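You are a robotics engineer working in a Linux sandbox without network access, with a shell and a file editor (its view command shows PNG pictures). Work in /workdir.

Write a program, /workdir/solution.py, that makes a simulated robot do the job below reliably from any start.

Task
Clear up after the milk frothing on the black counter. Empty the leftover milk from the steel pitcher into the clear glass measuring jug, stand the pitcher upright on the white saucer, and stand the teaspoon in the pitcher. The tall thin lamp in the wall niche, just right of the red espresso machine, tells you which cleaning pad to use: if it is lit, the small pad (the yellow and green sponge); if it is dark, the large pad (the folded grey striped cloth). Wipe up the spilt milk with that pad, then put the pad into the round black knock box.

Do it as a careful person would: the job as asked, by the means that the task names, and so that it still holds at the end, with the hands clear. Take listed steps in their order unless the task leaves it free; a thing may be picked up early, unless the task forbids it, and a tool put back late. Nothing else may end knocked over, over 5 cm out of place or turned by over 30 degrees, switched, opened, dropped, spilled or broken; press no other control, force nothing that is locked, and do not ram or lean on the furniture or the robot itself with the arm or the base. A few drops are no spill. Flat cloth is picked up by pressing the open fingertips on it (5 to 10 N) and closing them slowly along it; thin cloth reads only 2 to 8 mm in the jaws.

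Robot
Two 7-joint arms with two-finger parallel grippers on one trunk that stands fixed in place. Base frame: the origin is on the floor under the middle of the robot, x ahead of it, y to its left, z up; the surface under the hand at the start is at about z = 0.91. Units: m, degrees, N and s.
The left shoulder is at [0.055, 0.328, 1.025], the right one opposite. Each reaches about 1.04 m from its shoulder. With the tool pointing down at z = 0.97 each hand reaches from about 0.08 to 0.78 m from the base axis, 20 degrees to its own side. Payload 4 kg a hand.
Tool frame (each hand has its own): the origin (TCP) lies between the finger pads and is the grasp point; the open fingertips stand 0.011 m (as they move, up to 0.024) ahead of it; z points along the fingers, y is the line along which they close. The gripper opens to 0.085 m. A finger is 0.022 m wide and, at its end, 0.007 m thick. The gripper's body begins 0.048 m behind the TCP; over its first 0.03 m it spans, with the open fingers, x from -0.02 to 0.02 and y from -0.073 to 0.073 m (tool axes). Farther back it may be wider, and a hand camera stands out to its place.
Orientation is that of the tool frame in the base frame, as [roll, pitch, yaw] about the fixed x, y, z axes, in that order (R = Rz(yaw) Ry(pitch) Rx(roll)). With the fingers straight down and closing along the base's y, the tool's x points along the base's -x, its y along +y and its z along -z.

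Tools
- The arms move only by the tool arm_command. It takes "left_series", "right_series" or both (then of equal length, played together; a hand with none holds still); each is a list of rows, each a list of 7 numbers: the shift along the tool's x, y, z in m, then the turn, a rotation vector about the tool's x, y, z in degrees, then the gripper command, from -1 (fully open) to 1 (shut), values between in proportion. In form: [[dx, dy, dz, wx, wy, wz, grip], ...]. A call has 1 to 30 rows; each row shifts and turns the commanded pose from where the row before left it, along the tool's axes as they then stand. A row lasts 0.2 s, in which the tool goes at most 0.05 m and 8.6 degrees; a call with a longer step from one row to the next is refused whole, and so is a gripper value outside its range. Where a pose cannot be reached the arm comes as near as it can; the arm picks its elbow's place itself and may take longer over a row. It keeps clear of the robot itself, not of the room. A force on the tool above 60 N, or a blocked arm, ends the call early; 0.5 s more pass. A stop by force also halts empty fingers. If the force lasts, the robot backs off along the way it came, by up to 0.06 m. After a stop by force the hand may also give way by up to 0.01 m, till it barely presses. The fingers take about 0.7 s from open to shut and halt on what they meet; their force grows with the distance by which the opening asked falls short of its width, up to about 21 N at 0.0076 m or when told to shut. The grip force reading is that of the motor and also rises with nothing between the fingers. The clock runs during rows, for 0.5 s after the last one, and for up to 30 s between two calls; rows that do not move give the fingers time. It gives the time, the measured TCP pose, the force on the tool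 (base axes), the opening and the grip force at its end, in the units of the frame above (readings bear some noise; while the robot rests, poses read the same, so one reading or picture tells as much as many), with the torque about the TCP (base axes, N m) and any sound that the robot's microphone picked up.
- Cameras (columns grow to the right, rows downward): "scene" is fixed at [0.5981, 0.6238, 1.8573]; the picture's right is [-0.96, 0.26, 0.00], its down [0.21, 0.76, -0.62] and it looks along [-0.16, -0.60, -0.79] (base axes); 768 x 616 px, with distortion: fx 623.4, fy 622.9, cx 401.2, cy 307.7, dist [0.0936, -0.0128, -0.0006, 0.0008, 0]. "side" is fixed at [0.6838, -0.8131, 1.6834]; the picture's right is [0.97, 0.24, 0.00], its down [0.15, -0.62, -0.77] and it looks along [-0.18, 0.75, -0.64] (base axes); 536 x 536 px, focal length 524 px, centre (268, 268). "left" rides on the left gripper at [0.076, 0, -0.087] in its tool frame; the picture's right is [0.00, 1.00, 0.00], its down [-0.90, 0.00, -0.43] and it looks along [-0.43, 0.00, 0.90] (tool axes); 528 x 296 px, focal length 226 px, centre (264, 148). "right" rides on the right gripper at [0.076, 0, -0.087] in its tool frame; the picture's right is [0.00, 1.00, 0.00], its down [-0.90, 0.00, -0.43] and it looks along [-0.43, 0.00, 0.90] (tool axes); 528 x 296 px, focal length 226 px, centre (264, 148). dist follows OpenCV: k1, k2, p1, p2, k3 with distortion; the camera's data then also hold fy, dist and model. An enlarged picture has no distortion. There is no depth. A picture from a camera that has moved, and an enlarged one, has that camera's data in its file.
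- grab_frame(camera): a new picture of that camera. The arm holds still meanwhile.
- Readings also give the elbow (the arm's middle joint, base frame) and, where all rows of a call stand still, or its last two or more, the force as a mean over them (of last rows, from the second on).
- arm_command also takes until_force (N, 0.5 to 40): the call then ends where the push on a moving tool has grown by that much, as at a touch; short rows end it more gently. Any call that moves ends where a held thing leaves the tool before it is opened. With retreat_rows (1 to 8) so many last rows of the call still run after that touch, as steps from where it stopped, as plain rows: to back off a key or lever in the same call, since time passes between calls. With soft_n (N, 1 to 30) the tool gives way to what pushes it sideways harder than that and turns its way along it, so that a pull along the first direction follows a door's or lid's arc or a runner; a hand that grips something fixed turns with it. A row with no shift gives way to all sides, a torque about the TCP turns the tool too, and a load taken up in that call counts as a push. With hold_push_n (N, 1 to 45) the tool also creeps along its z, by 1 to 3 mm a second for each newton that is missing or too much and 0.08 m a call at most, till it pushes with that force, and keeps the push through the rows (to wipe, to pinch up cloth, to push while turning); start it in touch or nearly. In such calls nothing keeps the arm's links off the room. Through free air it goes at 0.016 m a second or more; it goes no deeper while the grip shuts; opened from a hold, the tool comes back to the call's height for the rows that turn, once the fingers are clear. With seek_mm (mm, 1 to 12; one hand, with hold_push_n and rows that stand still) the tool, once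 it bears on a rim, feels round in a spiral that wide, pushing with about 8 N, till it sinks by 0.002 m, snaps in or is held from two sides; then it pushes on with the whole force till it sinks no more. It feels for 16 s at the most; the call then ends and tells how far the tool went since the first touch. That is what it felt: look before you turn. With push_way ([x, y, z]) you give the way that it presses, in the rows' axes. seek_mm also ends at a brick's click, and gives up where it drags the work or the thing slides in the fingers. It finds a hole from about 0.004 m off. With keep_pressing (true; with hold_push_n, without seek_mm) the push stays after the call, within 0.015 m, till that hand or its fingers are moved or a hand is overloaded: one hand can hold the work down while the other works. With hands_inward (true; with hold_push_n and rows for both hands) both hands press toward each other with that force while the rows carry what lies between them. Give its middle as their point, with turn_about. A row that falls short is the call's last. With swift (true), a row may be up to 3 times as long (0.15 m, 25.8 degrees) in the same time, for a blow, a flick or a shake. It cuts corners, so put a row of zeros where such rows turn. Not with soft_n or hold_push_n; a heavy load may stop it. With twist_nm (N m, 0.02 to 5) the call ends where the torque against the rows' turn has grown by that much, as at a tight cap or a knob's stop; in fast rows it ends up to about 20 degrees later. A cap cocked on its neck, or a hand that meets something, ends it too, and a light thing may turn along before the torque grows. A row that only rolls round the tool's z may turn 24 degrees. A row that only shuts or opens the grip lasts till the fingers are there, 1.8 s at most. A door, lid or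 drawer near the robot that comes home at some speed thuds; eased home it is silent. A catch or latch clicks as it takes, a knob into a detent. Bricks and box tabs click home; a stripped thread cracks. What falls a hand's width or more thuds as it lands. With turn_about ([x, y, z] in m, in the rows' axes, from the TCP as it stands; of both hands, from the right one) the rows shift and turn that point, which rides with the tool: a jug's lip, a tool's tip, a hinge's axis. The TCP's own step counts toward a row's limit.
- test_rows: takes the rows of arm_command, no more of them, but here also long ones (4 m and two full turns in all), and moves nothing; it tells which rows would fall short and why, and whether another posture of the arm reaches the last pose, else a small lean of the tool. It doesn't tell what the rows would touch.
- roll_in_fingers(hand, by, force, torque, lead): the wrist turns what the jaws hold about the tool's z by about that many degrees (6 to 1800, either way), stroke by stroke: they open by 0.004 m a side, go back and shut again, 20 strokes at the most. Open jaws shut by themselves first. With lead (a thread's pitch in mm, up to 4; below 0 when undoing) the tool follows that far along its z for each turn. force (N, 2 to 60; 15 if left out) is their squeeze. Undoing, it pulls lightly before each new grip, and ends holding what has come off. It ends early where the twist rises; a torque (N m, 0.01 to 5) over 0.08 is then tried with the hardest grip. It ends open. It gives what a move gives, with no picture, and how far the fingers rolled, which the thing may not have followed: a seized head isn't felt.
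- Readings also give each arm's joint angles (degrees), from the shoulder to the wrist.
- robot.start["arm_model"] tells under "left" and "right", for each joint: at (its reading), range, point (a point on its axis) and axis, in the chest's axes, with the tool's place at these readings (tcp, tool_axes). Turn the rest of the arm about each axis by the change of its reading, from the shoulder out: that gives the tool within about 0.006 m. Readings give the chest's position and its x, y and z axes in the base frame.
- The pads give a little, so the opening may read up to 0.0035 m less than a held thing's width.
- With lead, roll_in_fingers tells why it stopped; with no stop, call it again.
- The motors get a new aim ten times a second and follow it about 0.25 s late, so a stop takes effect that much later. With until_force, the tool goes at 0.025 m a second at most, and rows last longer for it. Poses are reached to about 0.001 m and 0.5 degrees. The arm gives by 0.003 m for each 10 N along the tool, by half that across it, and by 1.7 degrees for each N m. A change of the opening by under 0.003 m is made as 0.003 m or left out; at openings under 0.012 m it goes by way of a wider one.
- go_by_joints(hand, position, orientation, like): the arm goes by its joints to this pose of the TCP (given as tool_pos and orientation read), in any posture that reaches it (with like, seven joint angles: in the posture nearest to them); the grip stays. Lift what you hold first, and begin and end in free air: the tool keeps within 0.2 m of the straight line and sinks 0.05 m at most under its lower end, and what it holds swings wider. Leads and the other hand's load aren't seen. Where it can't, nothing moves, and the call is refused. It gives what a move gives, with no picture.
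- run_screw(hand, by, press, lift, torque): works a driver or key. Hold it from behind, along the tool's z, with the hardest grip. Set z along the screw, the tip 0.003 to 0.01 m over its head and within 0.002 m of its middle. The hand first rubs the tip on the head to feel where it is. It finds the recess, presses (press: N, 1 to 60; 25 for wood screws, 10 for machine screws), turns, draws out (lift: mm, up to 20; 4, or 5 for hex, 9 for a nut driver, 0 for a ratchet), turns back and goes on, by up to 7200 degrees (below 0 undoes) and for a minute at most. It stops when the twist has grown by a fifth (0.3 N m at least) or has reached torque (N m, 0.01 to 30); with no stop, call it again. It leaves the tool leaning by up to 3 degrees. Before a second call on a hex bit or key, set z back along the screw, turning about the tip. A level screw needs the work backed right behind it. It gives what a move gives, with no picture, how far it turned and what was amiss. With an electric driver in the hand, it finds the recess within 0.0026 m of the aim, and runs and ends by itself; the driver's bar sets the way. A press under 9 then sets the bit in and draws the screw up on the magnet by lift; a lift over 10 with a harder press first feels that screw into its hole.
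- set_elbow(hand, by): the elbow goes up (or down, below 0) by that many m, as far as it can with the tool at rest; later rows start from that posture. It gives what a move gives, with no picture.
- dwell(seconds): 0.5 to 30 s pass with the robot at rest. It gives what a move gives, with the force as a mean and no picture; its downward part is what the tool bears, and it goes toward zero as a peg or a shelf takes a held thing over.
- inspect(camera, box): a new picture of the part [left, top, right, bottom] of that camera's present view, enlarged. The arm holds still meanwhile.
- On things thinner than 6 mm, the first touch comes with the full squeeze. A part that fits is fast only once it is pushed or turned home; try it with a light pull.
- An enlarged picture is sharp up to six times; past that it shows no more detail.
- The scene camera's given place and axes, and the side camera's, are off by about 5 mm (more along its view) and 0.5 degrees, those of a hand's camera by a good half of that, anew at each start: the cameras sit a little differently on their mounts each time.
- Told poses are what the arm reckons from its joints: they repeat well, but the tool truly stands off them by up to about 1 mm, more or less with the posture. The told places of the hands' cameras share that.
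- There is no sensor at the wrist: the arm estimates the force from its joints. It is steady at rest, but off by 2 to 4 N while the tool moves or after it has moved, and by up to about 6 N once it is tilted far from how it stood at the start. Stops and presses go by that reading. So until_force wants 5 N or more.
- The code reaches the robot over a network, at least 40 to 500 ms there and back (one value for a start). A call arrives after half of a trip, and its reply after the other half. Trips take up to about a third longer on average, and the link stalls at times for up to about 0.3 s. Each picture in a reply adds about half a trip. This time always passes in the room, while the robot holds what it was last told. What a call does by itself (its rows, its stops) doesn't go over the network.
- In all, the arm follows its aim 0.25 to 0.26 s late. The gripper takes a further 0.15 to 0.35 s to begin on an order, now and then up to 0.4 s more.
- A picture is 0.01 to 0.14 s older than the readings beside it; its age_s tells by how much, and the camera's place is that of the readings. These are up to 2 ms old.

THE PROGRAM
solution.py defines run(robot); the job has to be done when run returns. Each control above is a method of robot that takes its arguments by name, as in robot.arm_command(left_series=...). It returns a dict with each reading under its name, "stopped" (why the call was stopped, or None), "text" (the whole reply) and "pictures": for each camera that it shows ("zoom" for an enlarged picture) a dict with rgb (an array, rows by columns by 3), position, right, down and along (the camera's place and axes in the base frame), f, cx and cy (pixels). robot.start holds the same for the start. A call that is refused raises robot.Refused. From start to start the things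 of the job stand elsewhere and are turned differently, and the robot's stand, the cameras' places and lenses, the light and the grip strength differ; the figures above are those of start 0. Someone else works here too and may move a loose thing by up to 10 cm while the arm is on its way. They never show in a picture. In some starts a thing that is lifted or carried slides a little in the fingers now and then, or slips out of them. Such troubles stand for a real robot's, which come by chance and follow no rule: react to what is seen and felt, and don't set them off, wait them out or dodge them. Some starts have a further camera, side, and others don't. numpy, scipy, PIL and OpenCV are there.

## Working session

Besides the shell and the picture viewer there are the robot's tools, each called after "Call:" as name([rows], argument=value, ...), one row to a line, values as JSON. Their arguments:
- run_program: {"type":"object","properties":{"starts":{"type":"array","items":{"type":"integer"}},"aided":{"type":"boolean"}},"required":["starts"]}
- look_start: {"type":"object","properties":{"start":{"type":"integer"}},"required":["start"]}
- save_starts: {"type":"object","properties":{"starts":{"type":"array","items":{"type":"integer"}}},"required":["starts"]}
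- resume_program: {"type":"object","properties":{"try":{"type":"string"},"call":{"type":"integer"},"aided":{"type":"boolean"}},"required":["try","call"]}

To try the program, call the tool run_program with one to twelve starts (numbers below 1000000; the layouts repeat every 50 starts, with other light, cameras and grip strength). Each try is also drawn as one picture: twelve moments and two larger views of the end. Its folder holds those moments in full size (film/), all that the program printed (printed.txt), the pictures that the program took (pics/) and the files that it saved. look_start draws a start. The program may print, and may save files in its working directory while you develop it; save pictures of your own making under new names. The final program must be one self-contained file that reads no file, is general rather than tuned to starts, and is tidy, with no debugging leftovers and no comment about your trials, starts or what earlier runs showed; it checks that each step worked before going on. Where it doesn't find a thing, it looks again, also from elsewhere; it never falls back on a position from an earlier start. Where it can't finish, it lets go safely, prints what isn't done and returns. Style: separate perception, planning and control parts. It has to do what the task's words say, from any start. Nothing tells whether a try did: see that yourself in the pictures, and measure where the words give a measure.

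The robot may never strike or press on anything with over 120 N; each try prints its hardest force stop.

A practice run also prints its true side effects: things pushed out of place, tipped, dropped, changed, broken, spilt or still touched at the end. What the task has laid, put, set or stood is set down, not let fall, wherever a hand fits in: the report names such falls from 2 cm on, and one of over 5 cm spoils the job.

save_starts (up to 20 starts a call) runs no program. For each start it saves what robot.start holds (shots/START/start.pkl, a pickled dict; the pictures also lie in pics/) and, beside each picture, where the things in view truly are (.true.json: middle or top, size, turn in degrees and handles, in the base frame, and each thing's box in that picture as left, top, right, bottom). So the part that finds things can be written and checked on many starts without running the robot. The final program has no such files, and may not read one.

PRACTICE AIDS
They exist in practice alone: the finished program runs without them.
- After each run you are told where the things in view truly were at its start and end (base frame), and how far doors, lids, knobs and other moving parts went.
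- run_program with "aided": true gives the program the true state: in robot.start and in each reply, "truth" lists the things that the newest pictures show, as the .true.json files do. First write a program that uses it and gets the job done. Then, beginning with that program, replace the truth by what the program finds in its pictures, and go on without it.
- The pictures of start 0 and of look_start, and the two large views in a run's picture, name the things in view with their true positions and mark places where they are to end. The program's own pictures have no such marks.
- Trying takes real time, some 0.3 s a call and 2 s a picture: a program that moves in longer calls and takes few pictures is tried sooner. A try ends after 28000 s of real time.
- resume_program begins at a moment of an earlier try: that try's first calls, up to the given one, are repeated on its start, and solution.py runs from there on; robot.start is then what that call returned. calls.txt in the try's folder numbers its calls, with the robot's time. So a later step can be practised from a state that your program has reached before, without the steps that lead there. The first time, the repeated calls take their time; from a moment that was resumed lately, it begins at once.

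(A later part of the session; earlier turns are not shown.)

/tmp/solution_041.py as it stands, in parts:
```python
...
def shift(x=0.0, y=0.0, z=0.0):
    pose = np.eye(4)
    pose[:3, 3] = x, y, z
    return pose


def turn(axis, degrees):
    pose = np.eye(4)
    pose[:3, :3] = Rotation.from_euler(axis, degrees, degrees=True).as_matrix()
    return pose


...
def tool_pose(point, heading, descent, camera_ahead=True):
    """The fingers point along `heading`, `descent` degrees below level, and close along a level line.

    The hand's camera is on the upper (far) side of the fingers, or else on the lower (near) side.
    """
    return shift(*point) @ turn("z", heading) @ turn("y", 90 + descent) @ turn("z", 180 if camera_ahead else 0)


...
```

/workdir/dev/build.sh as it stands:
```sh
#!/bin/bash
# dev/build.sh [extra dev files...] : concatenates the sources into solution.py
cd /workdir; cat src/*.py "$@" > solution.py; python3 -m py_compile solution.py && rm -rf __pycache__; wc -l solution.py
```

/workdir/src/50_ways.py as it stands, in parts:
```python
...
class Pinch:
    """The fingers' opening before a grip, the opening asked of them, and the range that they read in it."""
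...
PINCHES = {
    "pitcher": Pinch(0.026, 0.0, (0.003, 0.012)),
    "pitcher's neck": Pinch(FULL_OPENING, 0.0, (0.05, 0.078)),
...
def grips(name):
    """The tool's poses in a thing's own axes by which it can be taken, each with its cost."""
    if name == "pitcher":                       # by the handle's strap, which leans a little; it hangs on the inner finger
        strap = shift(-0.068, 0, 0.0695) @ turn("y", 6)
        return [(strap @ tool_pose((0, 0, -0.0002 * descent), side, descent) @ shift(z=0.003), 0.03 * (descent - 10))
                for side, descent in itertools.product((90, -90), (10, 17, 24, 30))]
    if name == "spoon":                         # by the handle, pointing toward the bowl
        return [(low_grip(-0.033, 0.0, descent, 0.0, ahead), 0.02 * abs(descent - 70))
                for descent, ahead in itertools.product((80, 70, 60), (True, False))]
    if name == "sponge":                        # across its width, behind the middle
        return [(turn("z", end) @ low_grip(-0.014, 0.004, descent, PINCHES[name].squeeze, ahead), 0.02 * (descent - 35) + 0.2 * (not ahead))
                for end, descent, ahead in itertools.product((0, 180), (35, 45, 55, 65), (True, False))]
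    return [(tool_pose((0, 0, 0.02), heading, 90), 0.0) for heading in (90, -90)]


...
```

Call:
run_program(starts=[2,12,26], aided=true)

```text
start 2: the program ran to its end; ended at 287 s after 175 calls; force stops 0; side effects: sponge was laid on the spill, not wiped over it; picture: runs/049_start2/film.png
truly, at the start (base frame, m): milk pitcher middle [0.314, -0.103, 0.958], turned -149.0 degrees; measuring jug middle [0.57, -0.087, 0.966], turned 0.0 degrees; saucer middle [0.628, -0.397, 0.919], turned 125.0 degrees; teaspoon middle [0.337, -0.384, 0.917], turned -148.0 degrees; sponge middle [0.508, 0.122, 0.926]; knock box middle [0.648, 0.287, 0.97], turned -178.0 degrees; bar cloth middle [0.379, 0.431, 0.913], its own corners [[0.327, 0.475, 0.911], [0.325, 0.469, 0.913], [0.326, 0.468, 0.914], [0.329, 0.472, 0.917]], 28% lying open; right steam arm middle [0.664, 0.583, 1.205], turned to 0.0 degrees (shut 0.0, open 100.0); right steam knob middle [0.611, 0.638, 1.346], turned to -0.0 degrees (shut 0.0, open 120.0); tamper middle [0.854, 0.333, 0.958], turned -90.0 degrees; tasting glass middle [0.858, 0.178, 0.94], turned -90.0 degrees
truly, at the end (base frame, m): milk pitcher middle [0.251, -0.077, 0.958], turned -136.0 degrees; measuring jug middle [0.57, -0.087, 0.966], turned 0.0 degrees; saucer middle [0.628, -0.397, 0.919], turned 125.0 degrees; teaspoon middle [0.337, -0.384, 0.917], turned -148.0 degrees; sponge middle [0.508, 0.122, 0.926]; knock box middle [0.648, 0.287, 0.97], turned -178.0 degrees; right steam knob middle [0.611, 0.638, 1.346], turned to -0.0 degrees (shut 0.0, open 120.0); right steam arm middle [0.664, 0.583, 1.205], turned to 0.0 degrees (shut 0.0, open 100.0); bar cloth middle [0.379, 0.431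, 0.913], its own corners [[0.327, 0.475, 0.911], [0.325, 0.469, 0.913], [0.326, 0.468, 0.914], [0.329, 0.472, 0.917]], 28% lying open
truly, parts that move: right steam arm turns from 0 (shut) to 100 (open) degrees: 0 at the start, 0 to 0 on the way, 0 at the end; right steam knob turns from 0 (shut) to 120 (open) degrees: -0 at the start, -0 to -0 on the way, -0 at the end; wall television button slides from 0 (shut) to 2 (open) mm: -0 at the start, -0 to -0 on the way, -0 at the end
0.026 10 0.0675 0.003 0 | in [-71  -4  67] hd 93 t0 o26.0 | shut [-70  -4  67] hd 93 t0 o5.6 | up [-70  -5  67] hd 93 t0 o5.6 | left [ 2. -5.]
0.02 10 0.0675 0.003 0 | in [-70  -2  67] hd 93 t0 o20.1 | shut [-70  -3  67] hd 93 t0 o5.6 | up [-70  -3  66] hd 93 t0 o5.6 | left [ 1. -4.]
0.02 10 0.0675 0.003 0.003 | in [-67  -4  66] hd 93 t0 o20.1 | shut [-70  -6  66] hd 94 t0 o5.6 | up [-70  -6  66] hd 94 t1 o5.6 | left [ 5. -5.]
0.017 10 0.0675 0.003 0 | in [-69  -1  66] hd 92 t0 o16.8 | shut [-70   0  67] hd 92 t0 o5.6 | up [-70   0  67] hd 92 t0 o5.6 | left [ 2. -2.]
0.02 24 0.0647 0.003 0 | in [-70  -6  63] hd 96 t0 o20.1 | shut [-69  -5  62] hd 94 t0 o8.0 | up [-70  -4  67] hd 95 t1 o5.6 | left [ 3. -3.]
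0.02 24 0.067 0.003 0 | in [-71  -4  65] hd 94 t0 o20.1 | shut [-70  -4  66] hd 94 t0 o5.6 | up [-70  -4  66] hd 95 t1 o5.6 | left [ 3. -6.]
0.02 24 0.069 0.003 0 | in [-71  -4  67] hd 95 t0 o20.1 | shut [-69  -4  67] hd 95 t0 o5.6 | up [-69  -4  67] hd 95 t0 o5.6 | left [ 2. -5.]
0.02 24 0.062 0.003 0 | in [-72  -5  61] hd 96 t0 o19.6 | shut [-69  -5  61] hd 95 t0 o8.3 | up [-69  -2  67] hd 94 t1 o5.6 | left [ 2. -4.]
0.02 30 0.0635 0.003 0 | in [-71  -5  62] hd 95 t0 o20.1 | shut [-69  -4  64] hd 94 t0 o8.0 | up [-70  -2  67] hd 93 t1 o5.6 | left [ 4. -5.]
0.02 30 0.066 0.003 0 | in [-72  -6  63] hd 97 t0 o20.1 | shut [-69  -5  64] hd 96 t0 o7.7 | up [-70  -4  67] hd 95 t1 o5.6 | left [ 4. -6.]
0.02 30 0.0685 0.003 0 | in [-71  -5  66] hd 96 t1 o20.1 | shut [-69  -4  68] hd 97 t0 o5.6 | up [-69  -3  68] hd 96 t1 o5.6 | left [ 4. -5.]
0.02 30 0.061 0.003 0 | in [-72  -7  60] hd 95 t0 o20.4 | shut [-68  -7  60] hd 95 t0 o10.4 | up [-70  -2  67] hd 93 t1 o5.6 | left [ 1. -6.]

start 12: the program ran to its end; ended at 163 s after 115 calls; force stops 0; side effects: sponge was laid on the spill, not wiped over it; picture: runs/049_start12/film.png
truly, at the start (base frame, m): milk pitcher middle [0.717, -0.243, 0.958], turned -163.0 degrees; measuring jug middle [0.504, -0.169, 0.966], turned -153.0 degrees; saucer middle [0.55, -0.454, 0.919], turned 130.0 degrees; teaspoon middle [0.335, -0.061, 0.917], turned -71.0 degrees; sponge middle [0.355, 0.258, 0.926]; knock box middle [0.674, 0.302, 0.97], turned 105.0 degrees; bar cloth middle [0.429, 0.431, 0.913], its own corners [[0.377, 0.475, 0.911], [0.375, 0.469, 0.913], [0.376, 0.468, 0.914], [0.379, 0.472, 0.917]], 28% lying open; right steam arm middle [0.714, 0.583, 1.205], turned to 0.0 degrees (shut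 0.0, open 100.0)
truly, at the end (base frame, m): milk pitcher middle [0.705, -0.285, 0.958], turned -176.0 degrees; measuring jug middle [0.504, -0.169, 0.966], turned -153.0 degrees; saucer middle [0.55, -0.454, 0.919], turned 130.0 degrees; teaspoon middle [0.335, -0.061, 0.917], turned -71.0 degrees; sponge middle [0.355, 0.258, 0.926]; knock box middle [0.674, 0.302, 0.97], turned 105.0 degrees; tamper middle [0.865, -0.229, 0.958], turned -90.0 degrees; tasting glass middle [0.902, -0.391, 0.94], turned -90.0 degrees; tasting glass middle [0.886, -0.116, 0.94], turned -90.0 degrees; tamper middle [0.872, -0.015, 0.956], turned -90.0 degrees; tamper middle [0.868, -0.568, 0.958], turned -90.0 degrees; wall television button middle [0.757, -0.549, 1.431], slid to -0.0 (shut 0.0, open 0.002)
truly, parts that move: right steam arm turns from 0 (shut) to 100 (open) degrees: 0 at the start, 0 to 0 on the way, 0 at the end; right steam knob turns from 0 (shut) to 120 (open) degrees: -0 at the start, -0 to -0 on the way, -0 at the end; wall television button slides from 0 (shut) to 2 (open) mm: -0 at the start, -0 to -0 on the way, -0 at the end
0.026 10 0.0675 0.003 0 | in [-71  -5  68] hd 93 t0 o26.0 | shut [-70  -6  68] hd 94 t0 o5.5 | up [-70  -6  67] hd 94 t0 o5.5 | left [3. 6.]
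0.02 10 0.0675 0.003 0 | in [-71  -1  67] hd 92 t0 o19.6 | shut [-70  -1  65] hd 92 t0 o5.5 | up [-70  -1  67] hd 92 t0 o5.5 | left [3. 3.]
0.02 10 0.0675 0.003 0.003 | in [-69  -6  67] hd 93 t0 o20.0 | shut [-70  -6  66] hd 93 t0 o5.5 | up [-70  -5  66] hd 93 t0 o5.5 | left [5. 5.]
0.017 10 0.0675 0.003 0 | in [-69  -4  68] hd 93 t0 o16.8 | shut [-70  -3  68] hd 93 t0 o5.5 | up [-70  -3  67] hd 93 t0 o5.5 | left [2. 4.]
0.02 24 0.0647 0.003 0 | in [-72  -6  64] hd 95 t0 o19.6 | shut [-70  -6  65] hd 94 t0 o6.9 | up [-69  -5  66] hd 95 t2 o6.9 | left [2. 4.]
0.02 24 0.067 0.003 0 | in [-73  -6  68] hd 95 t0 o20.0 | shut [-71  -6  66] hd 95 t0 o5.5 | up [-70  -6  66] hd 95 t0 o5.5 | left [2. 6.]
0.02 24 0.069 0.003 0 | in [-71  -6  69] hd 95 t0 o20.0 | shut [-70  -6  68] hd 95 t0 o5.5 | up [-70  -6  68] hd 95 t0 o5.5 | left [4. 6.]
0.02 24 0.062 the left hand fell short

start 26: the program ran to its end; ended at 230 s after 175 calls; force stops 0; side effects: sponge was laid on the spill, not wiped over it; picture: runs/049_start26/film.png
truly, at the start (base frame, m): milk pitcher middle [0.446, -0.365, 0.958], turned 149.0 degrees; measuring jug middle [0.722, -0.199, 0.966], turned 129.0 degrees; saucer middle [0.619, -0.464, 0.919], turned -44.0 degrees; teaspoon middle [0.469, -0.125, 0.917], turned -65.0 degrees; sponge middle [0.669, 0.086, 0.926]; knock box middle [0.613, 0.407, 0.97], turned -104.0 degrees; bar cloth middle [0.429, 0.381, 0.913], its own corners [[0.377, 0.425, 0.911], [0.375, 0.419, 0.913], [0.376, 0.418, 0.914], [0.379, 0.422, 0.917]], 28% lying open; right steam arm middle [0.714, 0.533, 1.205], turned to 0.0 degrees (shut 0.0, open 100.0); right steam knob middle [0.661, 0.588, 1.346], turned to -0.0 degrees (shut 0.0, open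 120.0); tamper middle [0.904, 0.283, 0.958], turned -90.0 degrees
truly, at the end (base frame, m): milk pitcher middle [0.44, -0.304, 0.958], turned 159.0 degrees; measuring jug middle [0.722, -0.199, 0.966], turned 129.0 degrees; saucer middle [0.619, -0.464, 0.919], turned -44.0 degrees; teaspoon middle [0.469, -0.125, 0.917], turned -65.0 degrees; sponge middle [0.669, 0.086, 0.926]; knock box middle [0.613, 0.407, 0.97], turned -104.0 degrees; right steam knob middle [0.661, 0.588, 1.346], turned to -0.0 degrees (shut 0.0, open 120.0); right steam arm middle [0.714, 0.533, 1.205], turned to 0.0 degrees (shut 0.0, open 100.0); tamper middle [0.865, -0.279, 0.958], turned -90.0 degrees; bar cloth middle [0.429, 0.381, 0.913], its own corners [[0.377, 0.425, 0.911], [0.375, 0.419, 0.913], [0.376, 0.418, 0.914], [0.379, 0.422, 0.917]], 28% lying open; tasting glass middle [0.902, -0.441, 0.94], turned -90.0 degrees
truly, parts that move: right steam arm turns from 0 (shut) to 100 (open) degrees: 0 at the start, 0 to 0 on the way, 0 at the end; right steam knob turns from 0 (shut) to 120 (open) degrees: -0 at the start, -0 to -0 on the way, -0 at the end; wall television button slides from 0 (shut) to 2 (open) mm: -0 at the start, -0 to -0 on the way, -0 at the end
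0.026 10 0.0675 0.003 0 | in [-70  -4  67] hd 93 t0 o25.7 | shut [-69  -2  66] hd 92 t0 o5.6 | up [-69  -3  67] hd 92 t0 o5.6 | left [ 3. -4.]
0.02 10 0.0675 0.003 0 | in [-69  -1  67] hd 93 t0 o20.1 | shut [-69  -1  67] hd 93 t0 o5.6 | up [-69  -2  67] hd 93 t1 o5.6 | left [ 1. -2.]
0.02 10 0.0675 0.003 0.003 | in [-68  -4  67] hd 93 t0 o20.1 | shut [-69  -3  67] hd 93 t0 o5.6 | up [-69  -4  66] hd 93 t0 o5.6 | left [ 5. -4.]
0.017 10 0.0675 0.003 0 | in [-68   1  66] hd 92 t0 o17.2 | shut [-69   1  65] hd 91 t0 o5.6 | up [-69   1  66] hd 91 t0 o5.6 | left [ 1. -2.]
0.02 24 0.0647 0.003 0 | in [-71  -5  63] hd 95 t0 o20.4 | shut [-69  -4  65] hd 95 t0 o6.5 | up [-69  -3  65] hd 95 t2 o6.5 | left [ 3. -3.]
0.02 24 0.067 0.003 0 | in [-71  -4  66] hd 95 t0 o20.1 | shut [-70  -3  66] hd 95 t0 o5.6 | up [-70  -4  65] hd 95 t0 o5.6 | left [ 3. -4.]
0.02 24 0.069 0.003 0 | in [-70  -5  68] hd 96 t0 o20.1 | shut [-69  -5  67] hd 96 t0 o5.6 | up [-69  -5  67] hd 96 t0 o5.6 | left [ 2. -5.]
0.02 24 0.062 0.003 0 | in [-70  -4  61] hd 95 t0 o19.6 | shut [-68  -4  61] hd 94 t0 o8.0 | up [-69  -2  65] hd 94 t1 o5.6 | left [ 2. -3.]
0.02 30 0.0635 0.003 0 | in [-72  -6  62] hd 96 t0 o20.1 | shut [-68  -4  63] hd 96 t0 o8.3 | up [-70  -3  67] hd 95 t0 o5.6 | left [ 4. -6.]
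0.02 30 0.066 0.003 0 | in [-71  -6  64] hd 96 t0 o20.1 | shut [-68  -5  65] hd 95 t0 o7.7 | up [-69  -5  72] hd 94 t1 o5.6 | left [ 1. -7.]
0.02 30 0.0685 0.003 0 | in [-71  -5  67] hd 95 t0 o19.6 | shut [-69  -5  68] hd 96 t0 o5.6 | up [-69  -5  67] hd 96 t0 o5.6 | left [ 3. -5.]
0.02 30 0.061 0.003 0 | in [-71  -5  60] hd 95 t0 o20.1 | shut [-68  -3  60] hd 93 t0 o10.0 | up [-70   0  65] hd 91 t0 o5.6 | left [ 2. -5.]
```

```bash
cd /workdir && dev/build.sh && cmp solution.py /tmp/solution_041.py && echo restored
```

```text
1910 solution.py
restored
```

```bash
cd /workdir && python3 - <<'E'
s=open('/tmp/probe.py').read()
a=s.index('TESTS'); b=s.index('def run')
s=s[:a]+'''TESTS = [(.021, 10, .0685, .003, -.0015), (.021, 10, .071, .003, -.0015), (.021, 10, .074, .003, -.0015), (.021, 10, .065, .003, -.0015), (.021, 10, .0625, .003, -.0015),
         (.021, 10, .0685, .003, -.0055), (.021, 10, .0685, .003, .003),
         (.021, 24, .0695, .003, -.0015), (.021, 24, .072, .003, -.0015), (.021, 24, .0745, .003, -.0015), (.021, 24, .0695, .003, -.0055),
         (.021, 30, .070, .003, -.0015), (.021, 30, .0725, .003, -.0015), (.021, 30, .075, .003, -.0015), (.021, 30, .070, .003, -.0055), (.021, 30, .070, .003, .003)]
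'''+s[b:]
open('/tmp/probe.py','w').write(s)
E
dev/build.sh /tmp/probe.py
```

```text
1941 solution.py
```

Call:
run_program(starts=[2,26], aided=true)

```text
start 2: the program ran to its end; ended at 352 s after 221 calls; force stops 0; side effects: sponge was laid on the spill, not wiped over it; picture: runs/050_start2/film.png
truly, at the start (base frame, m): milk pitcher middle [0.314, -0.103, 0.958], turned -149.0 degrees; measuring jug middle [0.57, -0.087, 0.966], turned 0.0 degrees; saucer middle [0.628, -0.397, 0.919], turned 125.0 degrees; teaspoon middle [0.337, -0.384, 0.917], turned -148.0 degrees; sponge middle [0.508, 0.122, 0.926]; knock box middle [0.648, 0.287, 0.97], turned -178.0 degrees; bar cloth middle [0.379, 0.431, 0.913], its own corners [[0.327, 0.475, 0.911], [0.325, 0.469, 0.913], [0.326, 0.468, 0.914], [0.329, 0.472, 0.917]], 28% lying open; right steam arm middle [0.664, 0.583, 1.205], turned to 0.0 degrees (shut 0.0, open 100.0); right steam knob middle [0.611, 0.638, 1.346], turned to -0.0 degrees (shut 0.0, open 120.0); tamper middle [0.854, 0.333, 0.958], turned -90.0 degrees; tasting glass middle [0.858, 0.178, 0.94], turned -90.0 degrees
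truly, at the end (base frame, m): milk pitcher middle [0.259, -0.069, 0.958], turned -134.0 degrees; measuring jug middle [0.57, -0.087, 0.966], turned 0.0 degrees; saucer middle [0.628, -0.397, 0.919], turned 125.0 degrees; teaspoon middle [0.337, -0.384, 0.917], turned -148.0 degrees; sponge middle [0.508, 0.122, 0.926]; knock box middle [0.648, 0.287, 0.97], turned -178.0 degrees; right steam knob middle [0.611, 0.638, 1.346], turned to -0.0 degrees (shut 0.0, open 120.0); right steam arm middle [0.664, 0.583, 1.205], turned to 0.0 degrees (shut 0.0, open 100.0); bar cloth middle [0.379, 0.431, 0.913], its own corners [[0.327, 0.475, 0.911], [0.325, 0.469, 0.913], [0.326, 0.468, 0.914], [0.329, 0.472, 0.917]], 28% lying open
truly, parts that move: right steam arm turns from 0 (shut) to 100 (open) degrees: 0 at the start, 0 to 0 on the way, 0 at the end; right steam knob turns from 0 (shut) to 120 (open) degrees: -0 at the start, -0 to -0 on the way, -0 at the end; wall television button slides from 0 (shut) to 2 (open) mm: -0 at the start, -0 to -0 on the way, -0 at the end
0.021 10 0.0685 0.003 -0.0015 | in [-71   0  67] hd 92 t0 o20.7 | shut [-70   1  68] hd 91 t0 o5.6 | up [-70   1  67] hd 91 t0 o5.6 | left [ 1. -2.]
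0.021 10 0.071 0.003 -0.0015 | in [-70   0  70] hd 92 t0 o20.7 | shut [-69   0  71] hd 92 t0 o5.6 | up [-70  -1  70] hd 92 t0 o5.6 | left [ 2. -3.]
0.021 10 0.074 0.003 -0.0015 | in [-70   0  74] hd 92 t0 o20.7 | shut [-69   0  72] hd 92 t1 o5.6 | up [-69  -1  72] hd 92 t1 o5.6 | left [-0. -2.]
0.021 10 0.065 0.003 -0.0015 | in [-71  -2  64] hd 93 t0 o20.7 | shut [-70  -3  63] hd 93 t0 o6.0 | up [-69  -2  64] hd 93 t1 o5.6 | left [ 1. -4.]
0.021 10 0.0625 0.003 -0.0015 | in [-71  -2  62] hd 93 t0 o20.7 | shut [-70   0  61] hd 92 t0 o6.8 | up [-70   0  64] hd 92 t1 o5.6 | left [ 0. -2.]
0.021 10 0.0685 0.003 -0.0055 | in [-73   3  68] hd 91 t0 o20.7 | shut [-69   3  68] hd 91 t0 o5.3 | up [-70   3  68] hd 91 t0 o5.6 | left [-1. -1.]
0.021 10 0.0685 0.003 0.003 | in [-68  -5  67] hd 93 t0 o20.7 | shut [-69  -4  68] hd 93 t0 o5.6 | up [-69  -4  67] hd 93 t0 o5.6 | left [ 5. -5.]
0.021 24 0.0695 0.003 -0.0015 | in [-71  -4  69] hd 95 t0 o20.7 | shut [-69  -5  68] hd 94 t0 o5.6 | up [-69  -4  68] hd 95 t0 o5.6 | left [ 1. -5.]
0.021 24 0.072 0.003 -0.0015 | in [-72  -3  71] hd 95 t0 o20.7 | shut [-69  -3  71] hd 95 t0 o5.6 | up [-69  -2  70] hd 95 t0 o5.6 | left [ 2. -3.]
0.021 24 0.0745 0.003 -0.0015 | in [-71  -3  73] hd 96 t0 o21.3 | shut [-69  -5  72] hd 95 t0 o5.6 | up [-68  -5  73] hd 95 t0 o5.6 | left [ 0. -3.]
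0.021 24 0.0695 0.003 -0.0055 | in [-73   1  69] hd 94 t0 o21.3 | shut [-69   0  69] hd 94 t0 o5.6 | up [-69   0  68] hd 94 t0 o5.6 | left [-1. -2.]
0.021 30 0.07 0.003 -0.0015 | in [-73  -5  68] hd 96 t0 o21.3 | shut [-70  -4  69] hd 95 t0 o5.6 | up [-70  -4  69] hd 96 t0 o5.6 | left [ 2. -5.]
0.021 30 0.0725 0.003 -0.0015 | in [-72  -2  71] hd 95 t0 o20.7 | shut [-68  -3  71] hd 95 t0 o5.6 | up [-69  -4  71] hd 95 t0 o5.6 | left [ 2. -5.]
0.021 30 0.075 0.003 -0.0015 | in [-71  -5  73] hd 95 t0 o20.7 | shut [-68  -5  72] hd 96 t0 o5.6 | up [-69  -6  74] hd 96 t0 o5.6 | left [ 1. -6.]
0.021 30 0.07 0.003 -0.0055 | in [-75   0  67] hd 94 t0 o20.7 | shut [-69   0  66] hd 94 t0 o5.6 | up [-69   0  67] hd 95 t0 o5.6 | left [ 1. -2.]
0.021 30 0.07 0.003 0.003 | in [-70  -9  67] hd 96 t0 o21.3 | shut [-69  -8  70] hd 97 t0 o6.0 | up [-69  -8  70] hd 97 t1 o6.0 | left [ 4. -8.]

start 26: the program ran to its end; ended at 278 s after 221 calls; force stops 0; side effects: sponge was laid on the spill, not wiped over it; picture: runs/050_start26/film.png
truly, at the start (base frame, m): milk pitcher middle [0.446, -0.365, 0.958], turned 149.0 degrees; measuring jug middle [0.722, -0.199, 0.966], turned 129.0 degrees; saucer middle [0.619, -0.464, 0.919], turned -44.0 degrees; teaspoon middle [0.469, -0.125, 0.917], turned -65.0 degrees; sponge middle [0.669, 0.086, 0.926]; knock box middle [0.613, 0.407, 0.97], turned -104.0 degrees; bar cloth middle [0.429, 0.381, 0.913], its own corners [[0.377, 0.425, 0.911], [0.375, 0.419, 0.913], [0.376, 0.418, 0.914], [0.379, 0.422, 0.917]], 28% lying open; right steam arm middle [0.714, 0.533, 1.205], turned to 0.0 degrees (shut 0.0, open 100.0); right steam knob middle [0.661, 0.588, 1.346], turned to -0.0 degrees (shut 0.0, open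 120.0); tamper middle [0.904, 0.283, 0.958], turned -90.0 degrees
truly, at the end (base frame, m): milk pitcher middle [0.453, -0.306, 0.958], turned 160.0 degrees; measuring jug middle [0.722, -0.199, 0.966], turned 129.0 degrees; saucer middle [0.619, -0.464, 0.919], turned -44.0 degrees; teaspoon middle [0.469, -0.125, 0.917], turned -65.0 degrees; sponge middle [0.669, 0.086, 0.926]; knock box middle [0.613, 0.407, 0.97], turned -104.0 degrees; right steam knob middle [0.661, 0.588, 1.346], turned to -0.0 degrees (shut 0.0, open 120.0); right steam arm middle [0.714, 0.533, 1.205], turned to 0.0 degrees (shut 0.0, open 100.0); tamper middle [0.865, -0.279, 0.958], turned -90.0 degrees; bar cloth middle [0.429, 0.381, 0.913], its own corners [[0.377, 0.425, 0.911], [0.375, 0.419, 0.913], [0.376, 0.418, 0.914], [0.379, 0.422, 0.917]], 28% lying open; tasting glass middle [0.902, -0.441, 0.94], turned -90.0 degrees
truly, parts that move: right steam arm turns from 0 (shut) to 100 (open) degrees: 0 at the start, 0 to 0 on the way, 0 at the end; right steam knob turns from 0 (shut) to 120 (open) degrees: -0 at the start, -0 to -0 on the way, -0 at the end; wall television button slides from 0 (shut) to 2 (open) mm: -0 at the start, -0 to -0 on the way, -0 at the end
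0.021 10 0.0685 0.003 -0.0015 | in [-70   1  68] hd 92 t0 o20.7 | shut [-70   1  68] hd 92 t0 o5.6 | up [-69   0  68] hd 92 t0 o5.6 | left [ 1. -1.]
0.021 10 0.071 0.003 -0.0015 | in [-70   2  71] hd 92 t0 o20.7 | shut [-69   1  70] hd 92 t0 o5.6 | up [-69   1  70] hd 92 t0 o5.6 | left [ 1. -2.]
0.021 10 0.074 0.003 -0.0015 | in [-70   3  73] hd 91 t0 o20.7 | shut [-69   2  70] hd 91 t1 o5.6 | up [-69   3  72] hd 91 t1 o5.6 | left [-0. -2.]
0.021 10 0.065 0.003 -0.0015 | in [-70  -2  65] hd 93 t0 o20.7 | shut [-69  -1  65] hd 93 t0 o5.6 | up [-70  -1  65] hd 93 t0 o5.6 | left [ 1. -2.]
0.021 10 0.0625 0.003 -0.0015 | in [-70   0  61] hd 92 t0 o20.4 | shut [-69   0  61] hd 92 t0 o6.5 | up [-70   0  63] hd 92 t1 o6.0 | left [ 1. -3.]
0.021 10 0.0685 0.003 -0.0055 | in [-73   3  69] hd 91 t0 o21.3 | shut [-69   3  67] hd 91 t0 o5.6 | up [-69   2  68] hd 91 t0 o5.6 | left [-2. -0.]
0.021 10 0.0685 0.003 0.003 | in [-66  -5  68] hd 94 t0 o20.4 | shut [-69  -6  67] hd 94 t0 o5.6 | up [-69  -7  67] hd 94 t0 o5.6 | left [ 5. -7.]
0.021 24 0.0695 0.003 -0.0015 | in [-71  -3  68] hd 95 t0 o20.7 | shut [-69  -3  68] hd 95 t0 o5.6 | up [-69  -4  68] hd 95 t0 o5.6 | left [ 2. -3.]
0.021 24 0.072 0.003 -0.0015 | in [-71  -2  72] hd 95 t0 o20.7 | shut [-69  -2  71] hd 95 t0 o5.6 | up [-69  -2  71] hd 95 t0 o5.6 | left [ 1. -4.]
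0.021 24 0.0745 0.003 -0.0015 | in [-72  -1  73] hd 93 t0 o20.7 | shut [-68  -3  71] hd 94 t1 o5.6 | up [-68  -2  72] hd 94 t1 o5.6 | left [ 1. -3.]
0.021 24 0.0695 0.003 -0.0055 | in [-74   2  68] hd 93 t0 o20.7 | shut [-69   3  69] hd 93 t0 o5.6 | up [-69   2  69] hd 93 t1 o5.6 | left [ 0. -1.]
0.021 30 0.07 0.003 -0.0015 | in [-73  -4  69] hd 95 t0 o20.7 | shut [-68  -4  69] hd 95 t0 o5.6 | up [-69  -3  68] hd 96 t0 o5.6 | left [ 2. -4.]
0.021 30 0.0725 0.003 -0.0015 | in [-71  -4  71] hd 95 t0 o20.7 | shut [-69  -4  70] hd 95 t0 o5.6 | up [-68  -4  71] hd 95 t0 o5.6 | left [ 1. -5.]
0.021 30 0.075 0.003 -0.0015 | in [-71  -5  73] hd 96 t0 o21.3 | shut [-68  -6  72] hd 97 t0 o5.6 | up [-68  -6  73] hd 97 t0 o5.6 | left [ 1. -5.]
0.021 30 0.07 0.003 -0.0055 | in [-74   0  69] hd 94 t0 o20.7 | shut [-70  -1  69] hd 94 t0 o5.6 | up [-68   0  68] hd 95 t0 o5.6 | left [ 1. -2.]
0.021 30 0.07 0.003 0.003 | in [-69  -8  69] hd 96 t0 o20.7 | shut [-68  -7  68] hd 96 t0 o5.6 | up [-69  -7  68] hd 96 t0 o5.6 | left [ 5. -9.]
```

```bash
cd /workdir && dev/build.sh && cmp solution.py /tmp/solution_041.py && echo restored; sed -n 110,260p src/50_ways.py
```

```text
1910 solution.py
restored
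    """Straight down from over the things to just short of a grip, and in to it."""
    rise, back = (0.0, 0.085) if name == "pitcher" else (0.06, 0.04)
    short = shift(z=rise) @ pose @ shift(z=-back)
    return [overhead(short), short, pose]


def taking(name, choice, thing, _):
    """In to one of a choice of grips, and up."""
    for grip, cost in choice:
        yield Option([*way_in(name, thing.pose @ grip), shift(z=CRUISE) @ thing.pose @ grip], cost, grip)


def shunting(name, spots, thing, _):
    """In to a makeshift grip, just over the counter to one of some spots, and out."""
    for (grip, cost), spot in itertools.product(makeshift_grips(name), spots):
        carry = [shift(z=SKIM) @ pose @ grip for pose in between(thing.pose, spot.pose, np.linspace(0, 1, 5))]
        yield Option(way_in(name, thing.pose @ grip) + carry + way_in(name, spot.pose @ grip)[1::-1], cost, grip)


def pouring(jug, grip):
    """The pitcher tips about its lip, which comes down over the middle of the jug."""
    for heading in range(0, 360, 15):
        lip = jug.place[:2] - 0.012 * unit(heading)
        heights = jug.place[2] + 0.112 + np.interp(POUR_TILTS, (0, 45, 90, 120), (0.135, 0.08, 0.055, 0.05))
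        poses = [shift(*lip, height) @ turn("z", heading) @ turn("y", tilt) @ shift(-0.038, 0, -0.095) @ grip
                 for tilt, height in zip(POUR_TILTS, heights)]
        yield Option(poses + poses[-2::-1])


def standing(spots, grip):
    """Down onto one of some spots, back out along the fingers, and up."""
    for spot in spots:
        near = shift(z=SKIM) @ spot.pose @ grip
        away = near @ shift(z=-0.085)
        yield Option([shift(z=TOP + CRUISE - spot.place[2]) @ spot.pose @ grip, near, away, overhead(away)])


def onto_saucer(saucer, grip):
    return standing([Sighting(saucer.place + (0, 0, SAUCER_WELL), yaw, 0.0) for yaw in range(0, 360, 15)], grip)


def into_pitcher(pitcher, grip):
    """The spoon goes in bowl first, till it is just over the bottom; then the fingers draw back."""
    for heading, lean in itertools.product(range(0, 360, 20), (0, 8, 16)):
        axes = shift(*pitcher.place) @ turn("z", heading)
        spoon = shift(z=0.060) @ turn("y", 90 - lean) @ shift(-0.02, 0, -0.008) @ grip
        above = shift(-0.05 * np.sin(np.radians(lean)), 0, 0.13) @ spoon
        yield Option([axes @ above, axes @ spoon, shift(z=0.02) @ axes @ spoon @ shift(z=-0.06)], 0.01 * abs(lean - 8))


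def wiping(spill, grip):
    """Down on the middle of the milk, to and fro across it in lanes, and up."""
    for heading, (margin, cost) in itertools.product(range(0, 360, 15), ((0.02, 0.0), (0.005, 0.5), (-0.01, 1.0))):
        local = spill @ turn("z", heading)[:2, :2]
        low, high = local.min(0), local.max(0)
        middle, (along, across) = (low + high) / 2, np.maximum((high - low) / 2 + (margin, margin - 0.025), (0.02, 0.008))
        lanes = np.linspace(-across, across, max(3, int(np.ceil(across / 0.015)) + 1))
        strokes = [(way * end * along, lane) for lane, way in zip(lanes, itertools.cycle((1, -1))) for end in (-1, 1)]
        poses = [turn("z", heading) @ shift(*(middle + stop), TOP) @ grip for stop in [(0, 0)] + strokes + [(0, 0)]]
        yield Option([shift(z=CRUISE) @ poses[0], *poses, shift(z=CRUISE) @ poses[-1]], cost)


def mopping(spill, grip):
    """Like wiping, but the cloth is limp, so the fingers may lean."""
    for lean in (0, -20, 20):
        for option in wiping(spill, grip @ shift(z=tip_reach(0)) @ turn("y", lean) @ shift(z=-tip_reach(0))):
            yield replace(option, cost=option.cost + 0.03 * abs(lean))


@functools.cache
def sponge_slots():
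    """Where the sponge fits, on end, between the knock box's bar and its wall: its poses over and in it, and a cost."""
    edges = np.array([(x, y, z) for x in np.linspace(-0.045, 0.045, 13) for y in (-0.03, 0.03) for z in (0, 0.029)])
    slots = []
    for side, twist, lean, sway in itertools.product((1, -1), (0, -12, 12), (0, 12, 24), (0, -12, 12, -24, 24)):
        gap = turn("z", 90) @ shift(side * 0.031, 0, 0.105) @ turn("z", twist) @ turn("y", side * lean)
        on_end = turn("x", sway) @ turn("y", 90) @ shift(z=-0.0145)
        room = np.inf
        for depth in np.arange(-0.042, 0.045, 0.007):
            x, y, z = placed(gap @ shift(z=-depth) @ on_end, edges).T
            room = min(room, np.where(z < 0.12, 0.065 - np.hypot(x, y), np.inf).min(), np.hypot(y, z - 0.1).min() - 0.009)
            if room > -0.002 and depth > -0.025:
                cost = 15 * (0.045 - depth) + 0.008 * (abs(sway) + abs(twist) + lean) + shortfall(room, 0.006)
                slots.append((gap @ shift(z=0.11) @ on_end, gap @ shift(z=-depth) @ on_end, cost))
    return slots


def sponge_into_box(box, grip):
    """The sponge goes in far end first, as far down as the fingers reach."""
    held = turn("z", 180 * (grip[0, 2] < 0)) @ grip
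    for axes in (box.pose, box.pose @ turn("z", 180)):
        for above, inside, cost in sponge_slots():
            yield Option([axes @ pose @ held for pose in (above, inside, above)], cost)


def cloth_into_box(box, _):
    """The cloth hangs from the fingertips, which dip in between the bar and the wall."""
    leans, sways = range(-30, 31, 15), range(-60, 61, 20)
    for end, side, lean, sway, depth in itertools.product((0, 180), (1, -1), leans, sways, (0.03, 0.015, 0.0)):
        tips = box.pose @ turn("z", end) @ shift(0, side * 0.035, 0.12 - depth) @ turn("x", lean) @ turn("y", sway)
        inside = tips @ tool_pose((0, 0, tip_reach(0)), 0, 90)
        above = shift(z=0.1 + depth) @ inside
        yield Option([above, inside, above], 15 * (0.03 - depth) + 0.015 * abs(lean) + 0.01 * abs(sway))


@dataclass
class Load:
    """What a hand holds, the tool's pose in that thing's axes, and how the fingers are set."""
    name: str
    grip: np.ndarray
    pinch: Pinch = None

    @property
    def balls(self):
        return shape_at(np.linalg.inv(self.grip), BALLS[self.name])


@dataclass
class Errand:
    """A move at a thing: its ways for a place and a grip, and the fingers' widest opening on them.

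    The hand and its load keep clear of the target, or they "touch" it, or reach "into" it.
    """
    target: str
    ways: object
    opening: float
    contact: str = None


POUR = Errand("jug", pouring, 0.01)
ONTO_SAUCER = Errand("saucer", onto_saucer, PINCHES["pitcher"].spread, "touch")
INTO_PITCHER = Errand("pitcher", into_pitcher, 0.025, "into")
WIPE = {"sponge": Errand("spill", wiping, 0.03, "touch"), "cloth": Errand("spill", mopping, 0.01, "touch")}
INTO_BOX = {"sponge": Errand("knock box", sponge_into_box, 0.07, "into"), "cloth": Errand("knock box", cloth_into_box, 0.03, "into")}


def fetching(name, choice):
    return Errand(name, functools.partial(taking, name, choice), PINCHES[name].spread, "touch")


def laden(load, opening):
    """A hand and what it holds, as balls in the tool's axes."""
    return np.vstack([hand_shape(opening), load.balls]) if load else hand_shape(opening)


class Foresight:
    """Plans errands among the things as they were last seen."""

    def __init__(self, scene, arms):
        self.scene, self.arms = scene, arms
        self.daring = 0.0                       # how much of the margins round things is given up
```

```bash
cd /workdir && cp -r src /tmp/src_v6 && python3 - <<'E'
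p='src/50_ways.py'; s=open(p).read()
for a,b in (('"pitcher": Pinch(0.026, 0.0, (0.003, 0.012))','"pitcher": Pinch(0.022, 0.0, (0.003, 0.012))'),
            ('strap = shift(-0.068, 0, 0.0695) @ turn("y", 6)','strap = shift(-0.071, 0, 0.071) @ turn("y", 6)'),
            ('strap @ tool_pose((0, 0, -0.0002 * descent), side, descent) @ shift(z=0.003)','strap @ tool_pose((0, 0, 0), side, descent) @ shift(z=0.003)')):
    assert s.count(a)==1,a; s=s.replace(a,b)
open(p,'w').write(s)
E
dev/build.sh && cat dev/dry3.sh && time dev/dry3.sh 1 2>&1 | tail -25
```

```text
1910 solution.py
#!/bin/bash
# dev/dry3.sh SEED... : all 50 layouts for each seed; only what is not plain is shown
cd /workdir
for seed in "$@"; do
  python3 dev/dry.py "range(0,50,2)" $seed > /tmp/a$seed.txt 2>&1 &
  python3 dev/dry.py "range(1,50,2)" $seed > /tmp/b$seed.txt 2>&1; wait
  cat /tmp/a$seed.txt /tmp/b$seed.txt > /tmp/ab.txt
  echo "seed $seed: $(grep -c 'All done' /tmp/ab.txt) done; low sum $(grep -o 'low [0-9]*' /tmp/ab.txt | cut -c5- | awk "{s+=\$1} END{print s}"); max cpu $(grep -o 'cpu [0-9]*' /tmp/ab.txt | cut -c5- | sort -n | tail -1)"
  awk '/^[0-9]+ [0-9]+:/{n=$1} /SHUNT/{k=gsub(/SHUNT/,"SHUNT"); match($0,/SHUNT:[a-z]+/); printf "%s:%s x%d  ", n, substr($0,RSTART+6,RLENGTH-6), k} END{print ""}' /tmp/ab.txt
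  grep -v '^    cpu' /tmp/ab.txt | grep -v '^[0-9]* [0-9]*: All done' | cut -c1-160
done
seed 1: 50 done; low sum 2; max cpu 29
22:spoon x1  24:pitcher x1  38:pitcher x1  40:pitcher x1  46:pitcher x1  15:pitcher x1  21:pitcher x1  27:spoon x1  43:pitcher x1  45:spoon x1  
real	4m28.878s
user	8m21.555s
sys	0m0.418s
```

```bash
cd /workdir && cp solution.py /tmp/solution_051.py && cat > /tmp/cloth.py <<'E'


def read_lamp(view): return False
E
dev/build.sh /tmp/cloth.py dev/debug.py
```

```text
1999 solution.py
```

Call:
run_program(starts=[22,16,57,33,463592,17], aided=true)

```text
start 22: the program ran to its end; ended at 303 s after 231 calls; force stops 0; side effects: bar cloth was pushed out of place; sponge was laid on the spill, not wiped over it; picture: runs/051_start22/film.png
truly, at the start (base frame, m): milk pitcher middle [0.472, -0.502, 0.958], turned -63.0 degrees; measuring jug middle [0.692, -0.146, 0.966], turned 142.0 degrees; saucer middle [0.435, -0.241, 0.919], turned -78.0 degrees; teaspoon middle [0.382, -0.363, 0.917], turned 167.0 degrees; sponge middle [0.627, 0.245, 0.926]; knock box middle [0.743, 0.416, 0.97], turned -89.0 degrees; bar cloth middle [0.429, 0.381, 0.913], its own corners [[0.377, 0.425, 0.911], [0.375, 0.419, 0.913], [0.376, 0.418, 0.914], [0.379, 0.422, 0.917]], 28% lying open; right steam arm middle [0.714, 0.533, 1.205], turned to 0.0 degrees (shut 0.0, open 100.0); right steam knob middle [0.661, 0.588, 1.346], turned to -0.0 degrees (shut 0.0, open 120.0)
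truly, at the end (base frame, m): milk pitcher middle [0.416, -0.24, 0.972], turned 2.0 degrees; measuring jug middle [0.692, -0.146, 0.966], turned 142.0 degrees; saucer middle [0.435, -0.241, 0.919], turned -78.0 degrees; teaspoon middle [0.445, -0.25, 0.993], turned 138.0 degrees; sponge middle [0.627, 0.245, 0.926]; knock box middle [0.743, 0.416, 0.97], turned -89.0 degrees; right steam knob middle [0.661, 0.588, 1.346], turned to -0.0 degrees (shut 0.0, open 120.0); right steam arm middle [0.714, 0.533, 1.205], turned to 0.0 degrees (shut 0.0, open 100.0); wall television button middle [0.757, -0.599, 1.431], slid to -0.0 (shut 0.0, open 0.002)
truly, parts that move: right steam arm turns from 0 (shut) to 100 (open) degrees: 0 at the start, 0 to 0 on the way, 0 at the end; right steam knob turns from 0 (shut) to 120 (open) degrees: -0 at the start, -0 to -0 on the way, -0 at the end; wall television button slides from 0 (shut) to 2 (open) mm: -0 at the start, -0 to -0 on the way, -0 at the end; right flush button slides from 0 (shut) to 2 (open) mm: -0 at the start, -0 to -0 on the way, -0 at the end
All done.

start 16: the program ran to its end; ended at 366 s after 257 calls; force stops 0; side effects: bar cloth was pushed out of place; sponge was laid on the spill, not wiped over it; picture: runs/051_start16/film.png
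truly, at the start (base frame, m): milk pitcher middle [0.403, -0.314, 0.958], turned -51.0 degrees; measuring jug middle [0.66, -0.08, 0.966], turned 153.0 degrees; saucer middle [0.572, -0.469, 0.919], turned -19.0 degrees; teaspoon middle [0.342, -0.106, 0.917], turned -164.0 degrees; sponge middle [0.54, 0.126, 0.926]; knock box middle [0.587, 0.408, 0.97], turned -78.0 degrees; bar cloth middle [0.379, 0.431, 0.913], its own corners [[0.327, 0.475, 0.911], [0.325, 0.469, 0.913], [0.326, 0.468, 0.914], [0.329, 0.472, 0.917]], 28% lying open; right steam arm middle [0.664, 0.583, 1.205], turned to 0.0 degrees (shut 0.0, open 100.0); right steam knob middle [0.611, 0.638, 1.346], turned to -0.0 degrees (shut 0.0, open 120.0)
truly, at the end (base frame, m): milk pitcher middle [0.552, -0.468, 0.973], turned 0.0 degrees; measuring jug middle [0.66, -0.08, 0.966], turned 153.0 degrees; saucer middle [0.572, -0.469, 0.919], turned -19.0 degrees; teaspoon middle [0.57, -0.483, 0.993], turned 100.0 degrees; sponge middle [0.54, 0.126, 0.926]; knock box middle [0.587, 0.408, 0.97], turned -78.0 degrees; right steam knob middle [0.611, 0.638, 1.346], turned to -0.0 degrees (shut 0.0, open 120.0); right steam arm middle [0.664, 0.583, 1.205], turned to 0.0 degrees (shut 0.0, open 100.0); wall television button middle [0.707, -0.549, 1.431], slid to -0.0 (shut 0.0, open 0.002); bar cloth middle [0.578, 0.395, 0.939], its own corners [[0.585, 0.36, 0.917], [0.596, 0.365, 0.918], [0.618, 0.37, 0.923], [0.616, 0.368, 0.927]], 12% lying open
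truly, parts that move: right steam arm turns from 0 (shut) to 100 (open) degrees: 0 at the start, 0 to 0 on the way, 0 at the end; right steam knob turns from 0 (shut) to 120 (open) degrees: -0 at the start, -0 to -0 on the way, -0 at the end; wall television button slides from 0 (shut) to 2 (open) mm: -0 at the start, -0 to -0 on the way, -0 at the end; right flush button slides from 0 (shut) to 2 (open) mm: -0 at the start, -0 to -0 on the way, -0 at the end
All done.

start 57: the program ran to its end; ended at 439 s after 238 calls; force stops 0; side effects: bar cloth was pushed out of place; sponge was laid on the spill, not wiped over it; picture: runs/051_start57/film.png
truly, at the start (base frame, m): milk pitcher middle [0.474, -0.432, 0.958], turned 105.0 degrees; measuring jug middle [0.792, -0.213, 0.966], turned 100.0 degrees; saucer middle [0.792, -0.448, 0.919], turned 10.0 degrees; teaspoon middle [0.4, -0.175, 0.917], turned -164.0 degrees; sponge middle [0.41, 0.154, 0.926]; knock box middle [0.713, 0.505, 0.97], turned -59.0 degrees; bar cloth middle [0.479, 0.431, 0.913], its own corners [[0.427, 0.475, 0.911], [0.425, 0.469, 0.913], [0.426, 0.468, 0.914], [0.429, 0.472, 0.917]], 28% lying open
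truly, at the end (base frame, m): milk pitcher middle [0.777, -0.451, 0.972], turned 15.0 degrees; measuring jug middle [0.792, -0.213, 0.966], turned 100.0 degrees; saucer middle [0.792, -0.448, 0.919], turned 10.0 degrees; teaspoon middle [0.806, -0.456, 0.994], turned 132.0 degrees; sponge middle [0.41, 0.154, 0.926]; knock box middle [0.713, 0.505, 0.97], turned -59.0 degrees; right steam knob middle [0.711, 0.638, 1.346], turned to -0.0 degrees (shut 0.0, open 120.0); right steam arm middle [0.764, 0.583, 1.205], turned to 0.0 degrees (shut 0.0, open 100.0)
truly, parts that move: right steam arm turns from 0 (shut) to 100 (open) degrees: 0 at the start, 0 to 0 on the way, 0 at the end; right steam knob turns from 0 (shut) to 120 (open) degrees: -0 at the start, -0 to -0 on the way, -0 at the end; wall television button slides from 0 (shut) to 2 (open) mm: -0 at the start, -0 to -0 on the way, -0 at the end; right flush button slides from 0 (shut) to 2 (open) mm: -0 at the start, -0 to -0 on the way, -0 at the end; right double shot button slides from 0 (shut) to 2 (open) mm: -0 at the start, -0 to -0 on the way, -0 at the end
All done.

start 33: the program ran to its end; ended at 429 s after 296 calls; force stops 0; side effects: bar cloth was pushed out of place; sponge was laid on the spill, not wiped over it; picture: runs/051_start33/film.png
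truly, at the start (base frame, m): milk pitcher middle [0.643, -0.255, 0.958], turned -156.0 degrees; measuring jug middle [0.59, 0.054, 0.966], turned -140.0 degrees; saucer middle [0.537, -0.431, 0.919], turned -35.0 degrees; teaspoon middle [0.353, -0.069, 0.917], turned -113.0 degrees; sponge middle [0.352, 0.221, 0.926]; knock box middle [0.556, 0.262, 0.97], turned -137.0 degrees
truly, at the end (base frame, m): milk pitcher middle [0.553, -0.428, 0.972], turned -165.0 degrees; measuring jug middle [0.59, 0.054, 0.966], turned -140.0 degrees; saucer middle [0.537, -0.431, 0.919], turned -35.0 degrees; teaspoon middle [0.55, -0.426, 0.993], turned -162.0 degrees; sponge middle [0.352, 0.221, 0.926]; knock box middle [0.556, 0.262, 0.97], turned -137.0 degrees; right steam knob middle [0.611, 0.638, 1.346], turned to -0.0 degrees (shut 0.0, open 120.0); right steam arm middle [0.664, 0.583, 1.205], turned to 0.0 degrees (shut 0.0, open 100.0); wall television button middle [0.707, -0.549, 1.431], slid to -0.0 (shut 0.0, open 0.002)
truly, parts that move: right steam arm turns from 0 (shut) to 100 (open) degrees: 0 at the start, 0 to 0 on the way, 0 at the end; right steam knob turns from 0 (shut) to 120 (open) degrees: -0 at the start, -0 to -0 on the way, -0 at the end; wall television button slides from 0 (shut) to 2 (open) mm: -0 at the start, -0 to -0 on the way, -0 at the end
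stand_spoon: stopped in row 5 (right hand): the held thing left the tool; the commanded pose is now the measured one
wipe_up: milk is left on the counter
All done.

start 463592: the program ran to its end; ended at 344 s after 258 calls; force stops 0; side effects: bar cloth was pushed out of place; sponge was laid on the spill, not wiped over it; picture: runs/051_start463592/film.png
truly, at the start (base frame, m): milk pitcher middle [0.511, -0.309, 0.958], turned 95.0 degrees; measuring jug middle [0.779, 0.116, 0.966], turned 171.0 degrees; saucer middle [0.7, -0.068, 0.919], turned 12.0 degrees; teaspoon middle [0.519, -0.155, 0.917], turned -105.0 degrees; sponge middle [0.376, 0.109, 0.926]; knock box middle [0.723, 0.472, 0.97], turned 125.0 degrees
truly, at the end (base frame, m): milk pitcher middle [0.712, -0.057, 0.972], turned -121.0 degrees; measuring jug middle [0.779, 0.116, 0.966], turned 171.0 degrees; saucer middle [0.7, -0.068, 0.919], turned 12.0 degrees; teaspoon middle [0.706, -0.054, 0.994], turned -102.0 degrees; sponge middle [0.376, 0.109, 0.926]; knock box middle [0.723, 0.472, 0.97], turned 125.0 degrees; right steam knob middle [0.711, 0.638, 1.346], turned to -0.0 degrees (shut 0.0, open 120.0); right steam arm middle [0.764, 0.583, 1.205], turned to 0.0 degrees (shut 0.0, open 100.0)
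truly, parts that move: right steam arm turns from 0 (shut) to 100 (open) degrees: 0 at the start, 0 to 0 on the way, 0 at the end; right steam knob turns from 0 (shut) to 120 (open) degrees: -0 at the start, -0 to -0 on the way, -0 at the end; wall television button slides from 0 (shut) to 2 (open) mm: -0 at the start, -0 to -0 on the way, -0 at the end
All done.

start 17: the program ran to its end; ended at 379 s after 253 calls; force stops 0; side effects: bar cloth was pushed out of place; sponge was laid on the spill, not wiped over it; picture: runs/051_start17/film.png
truly, at the start (base frame, m): milk pitcher middle [0.466, -0.488, 0.958], turned 58.0 degrees; measuring jug middle [0.554, 0.009, 0.966], turned -166.0 degrees; saucer middle [0.634, -0.336, 0.919], turned 12.0 degrees; teaspoon middle [0.447, -0.151, 0.917], turned -119.0 degrees; sponge middle [0.279, 0.185, 0.926]; knock box middle [0.654, 0.304, 0.97], turned 65.0 degrees; bar cloth middle [0.379, 0.431, 0.913], its own corners [[0.327, 0.475, 0.911], [0.325, 0.469, 0.913], [0.326, 0.468, 0.914], [0.329, 0.472, 0.917]], 28% lying open; right steam arm middle [0.664, 0.583, 1.205], turned to 0.0 degrees (shut 0.0, open 100.0); right steam knob middle [0.611, 0.638, 1.346], turned to -0.0 degrees (shut 0.0, open 120.0)
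truly, at the end (base frame, m): milk pitcher middle [0.643, -0.349, 0.972], turned 120.0 degrees; measuring jug middle [0.554, 0.009, 0.966], turned -166.0 degrees; saucer middle [0.634, -0.336, 0.919], turned 12.0 degrees; teaspoon middle [0.644, -0.322, 0.994], turned -124.0 degrees; sponge middle [0.279, 0.185, 0.926]; knock box middle [0.654, 0.304, 0.97], turned 65.0 degrees; right steam knob middle [0.611, 0.638, 1.346], turned to -0.0 degrees (shut 0.0, open 120.0); right steam arm middle [0.664, 0.583, 1.205], turned to 0.0 degrees (shut 0.0, open 100.0)
truly, parts that move: right steam arm turns from 0 (shut) to 100 (open) degrees: 0 at the start, 0 to 0 on the way, 0 at the end; right steam knob turns from 0 (shut) to 120 (open) degrees: -0 at the start, -0 to -0 on the way, -0 at the end
All done.
```

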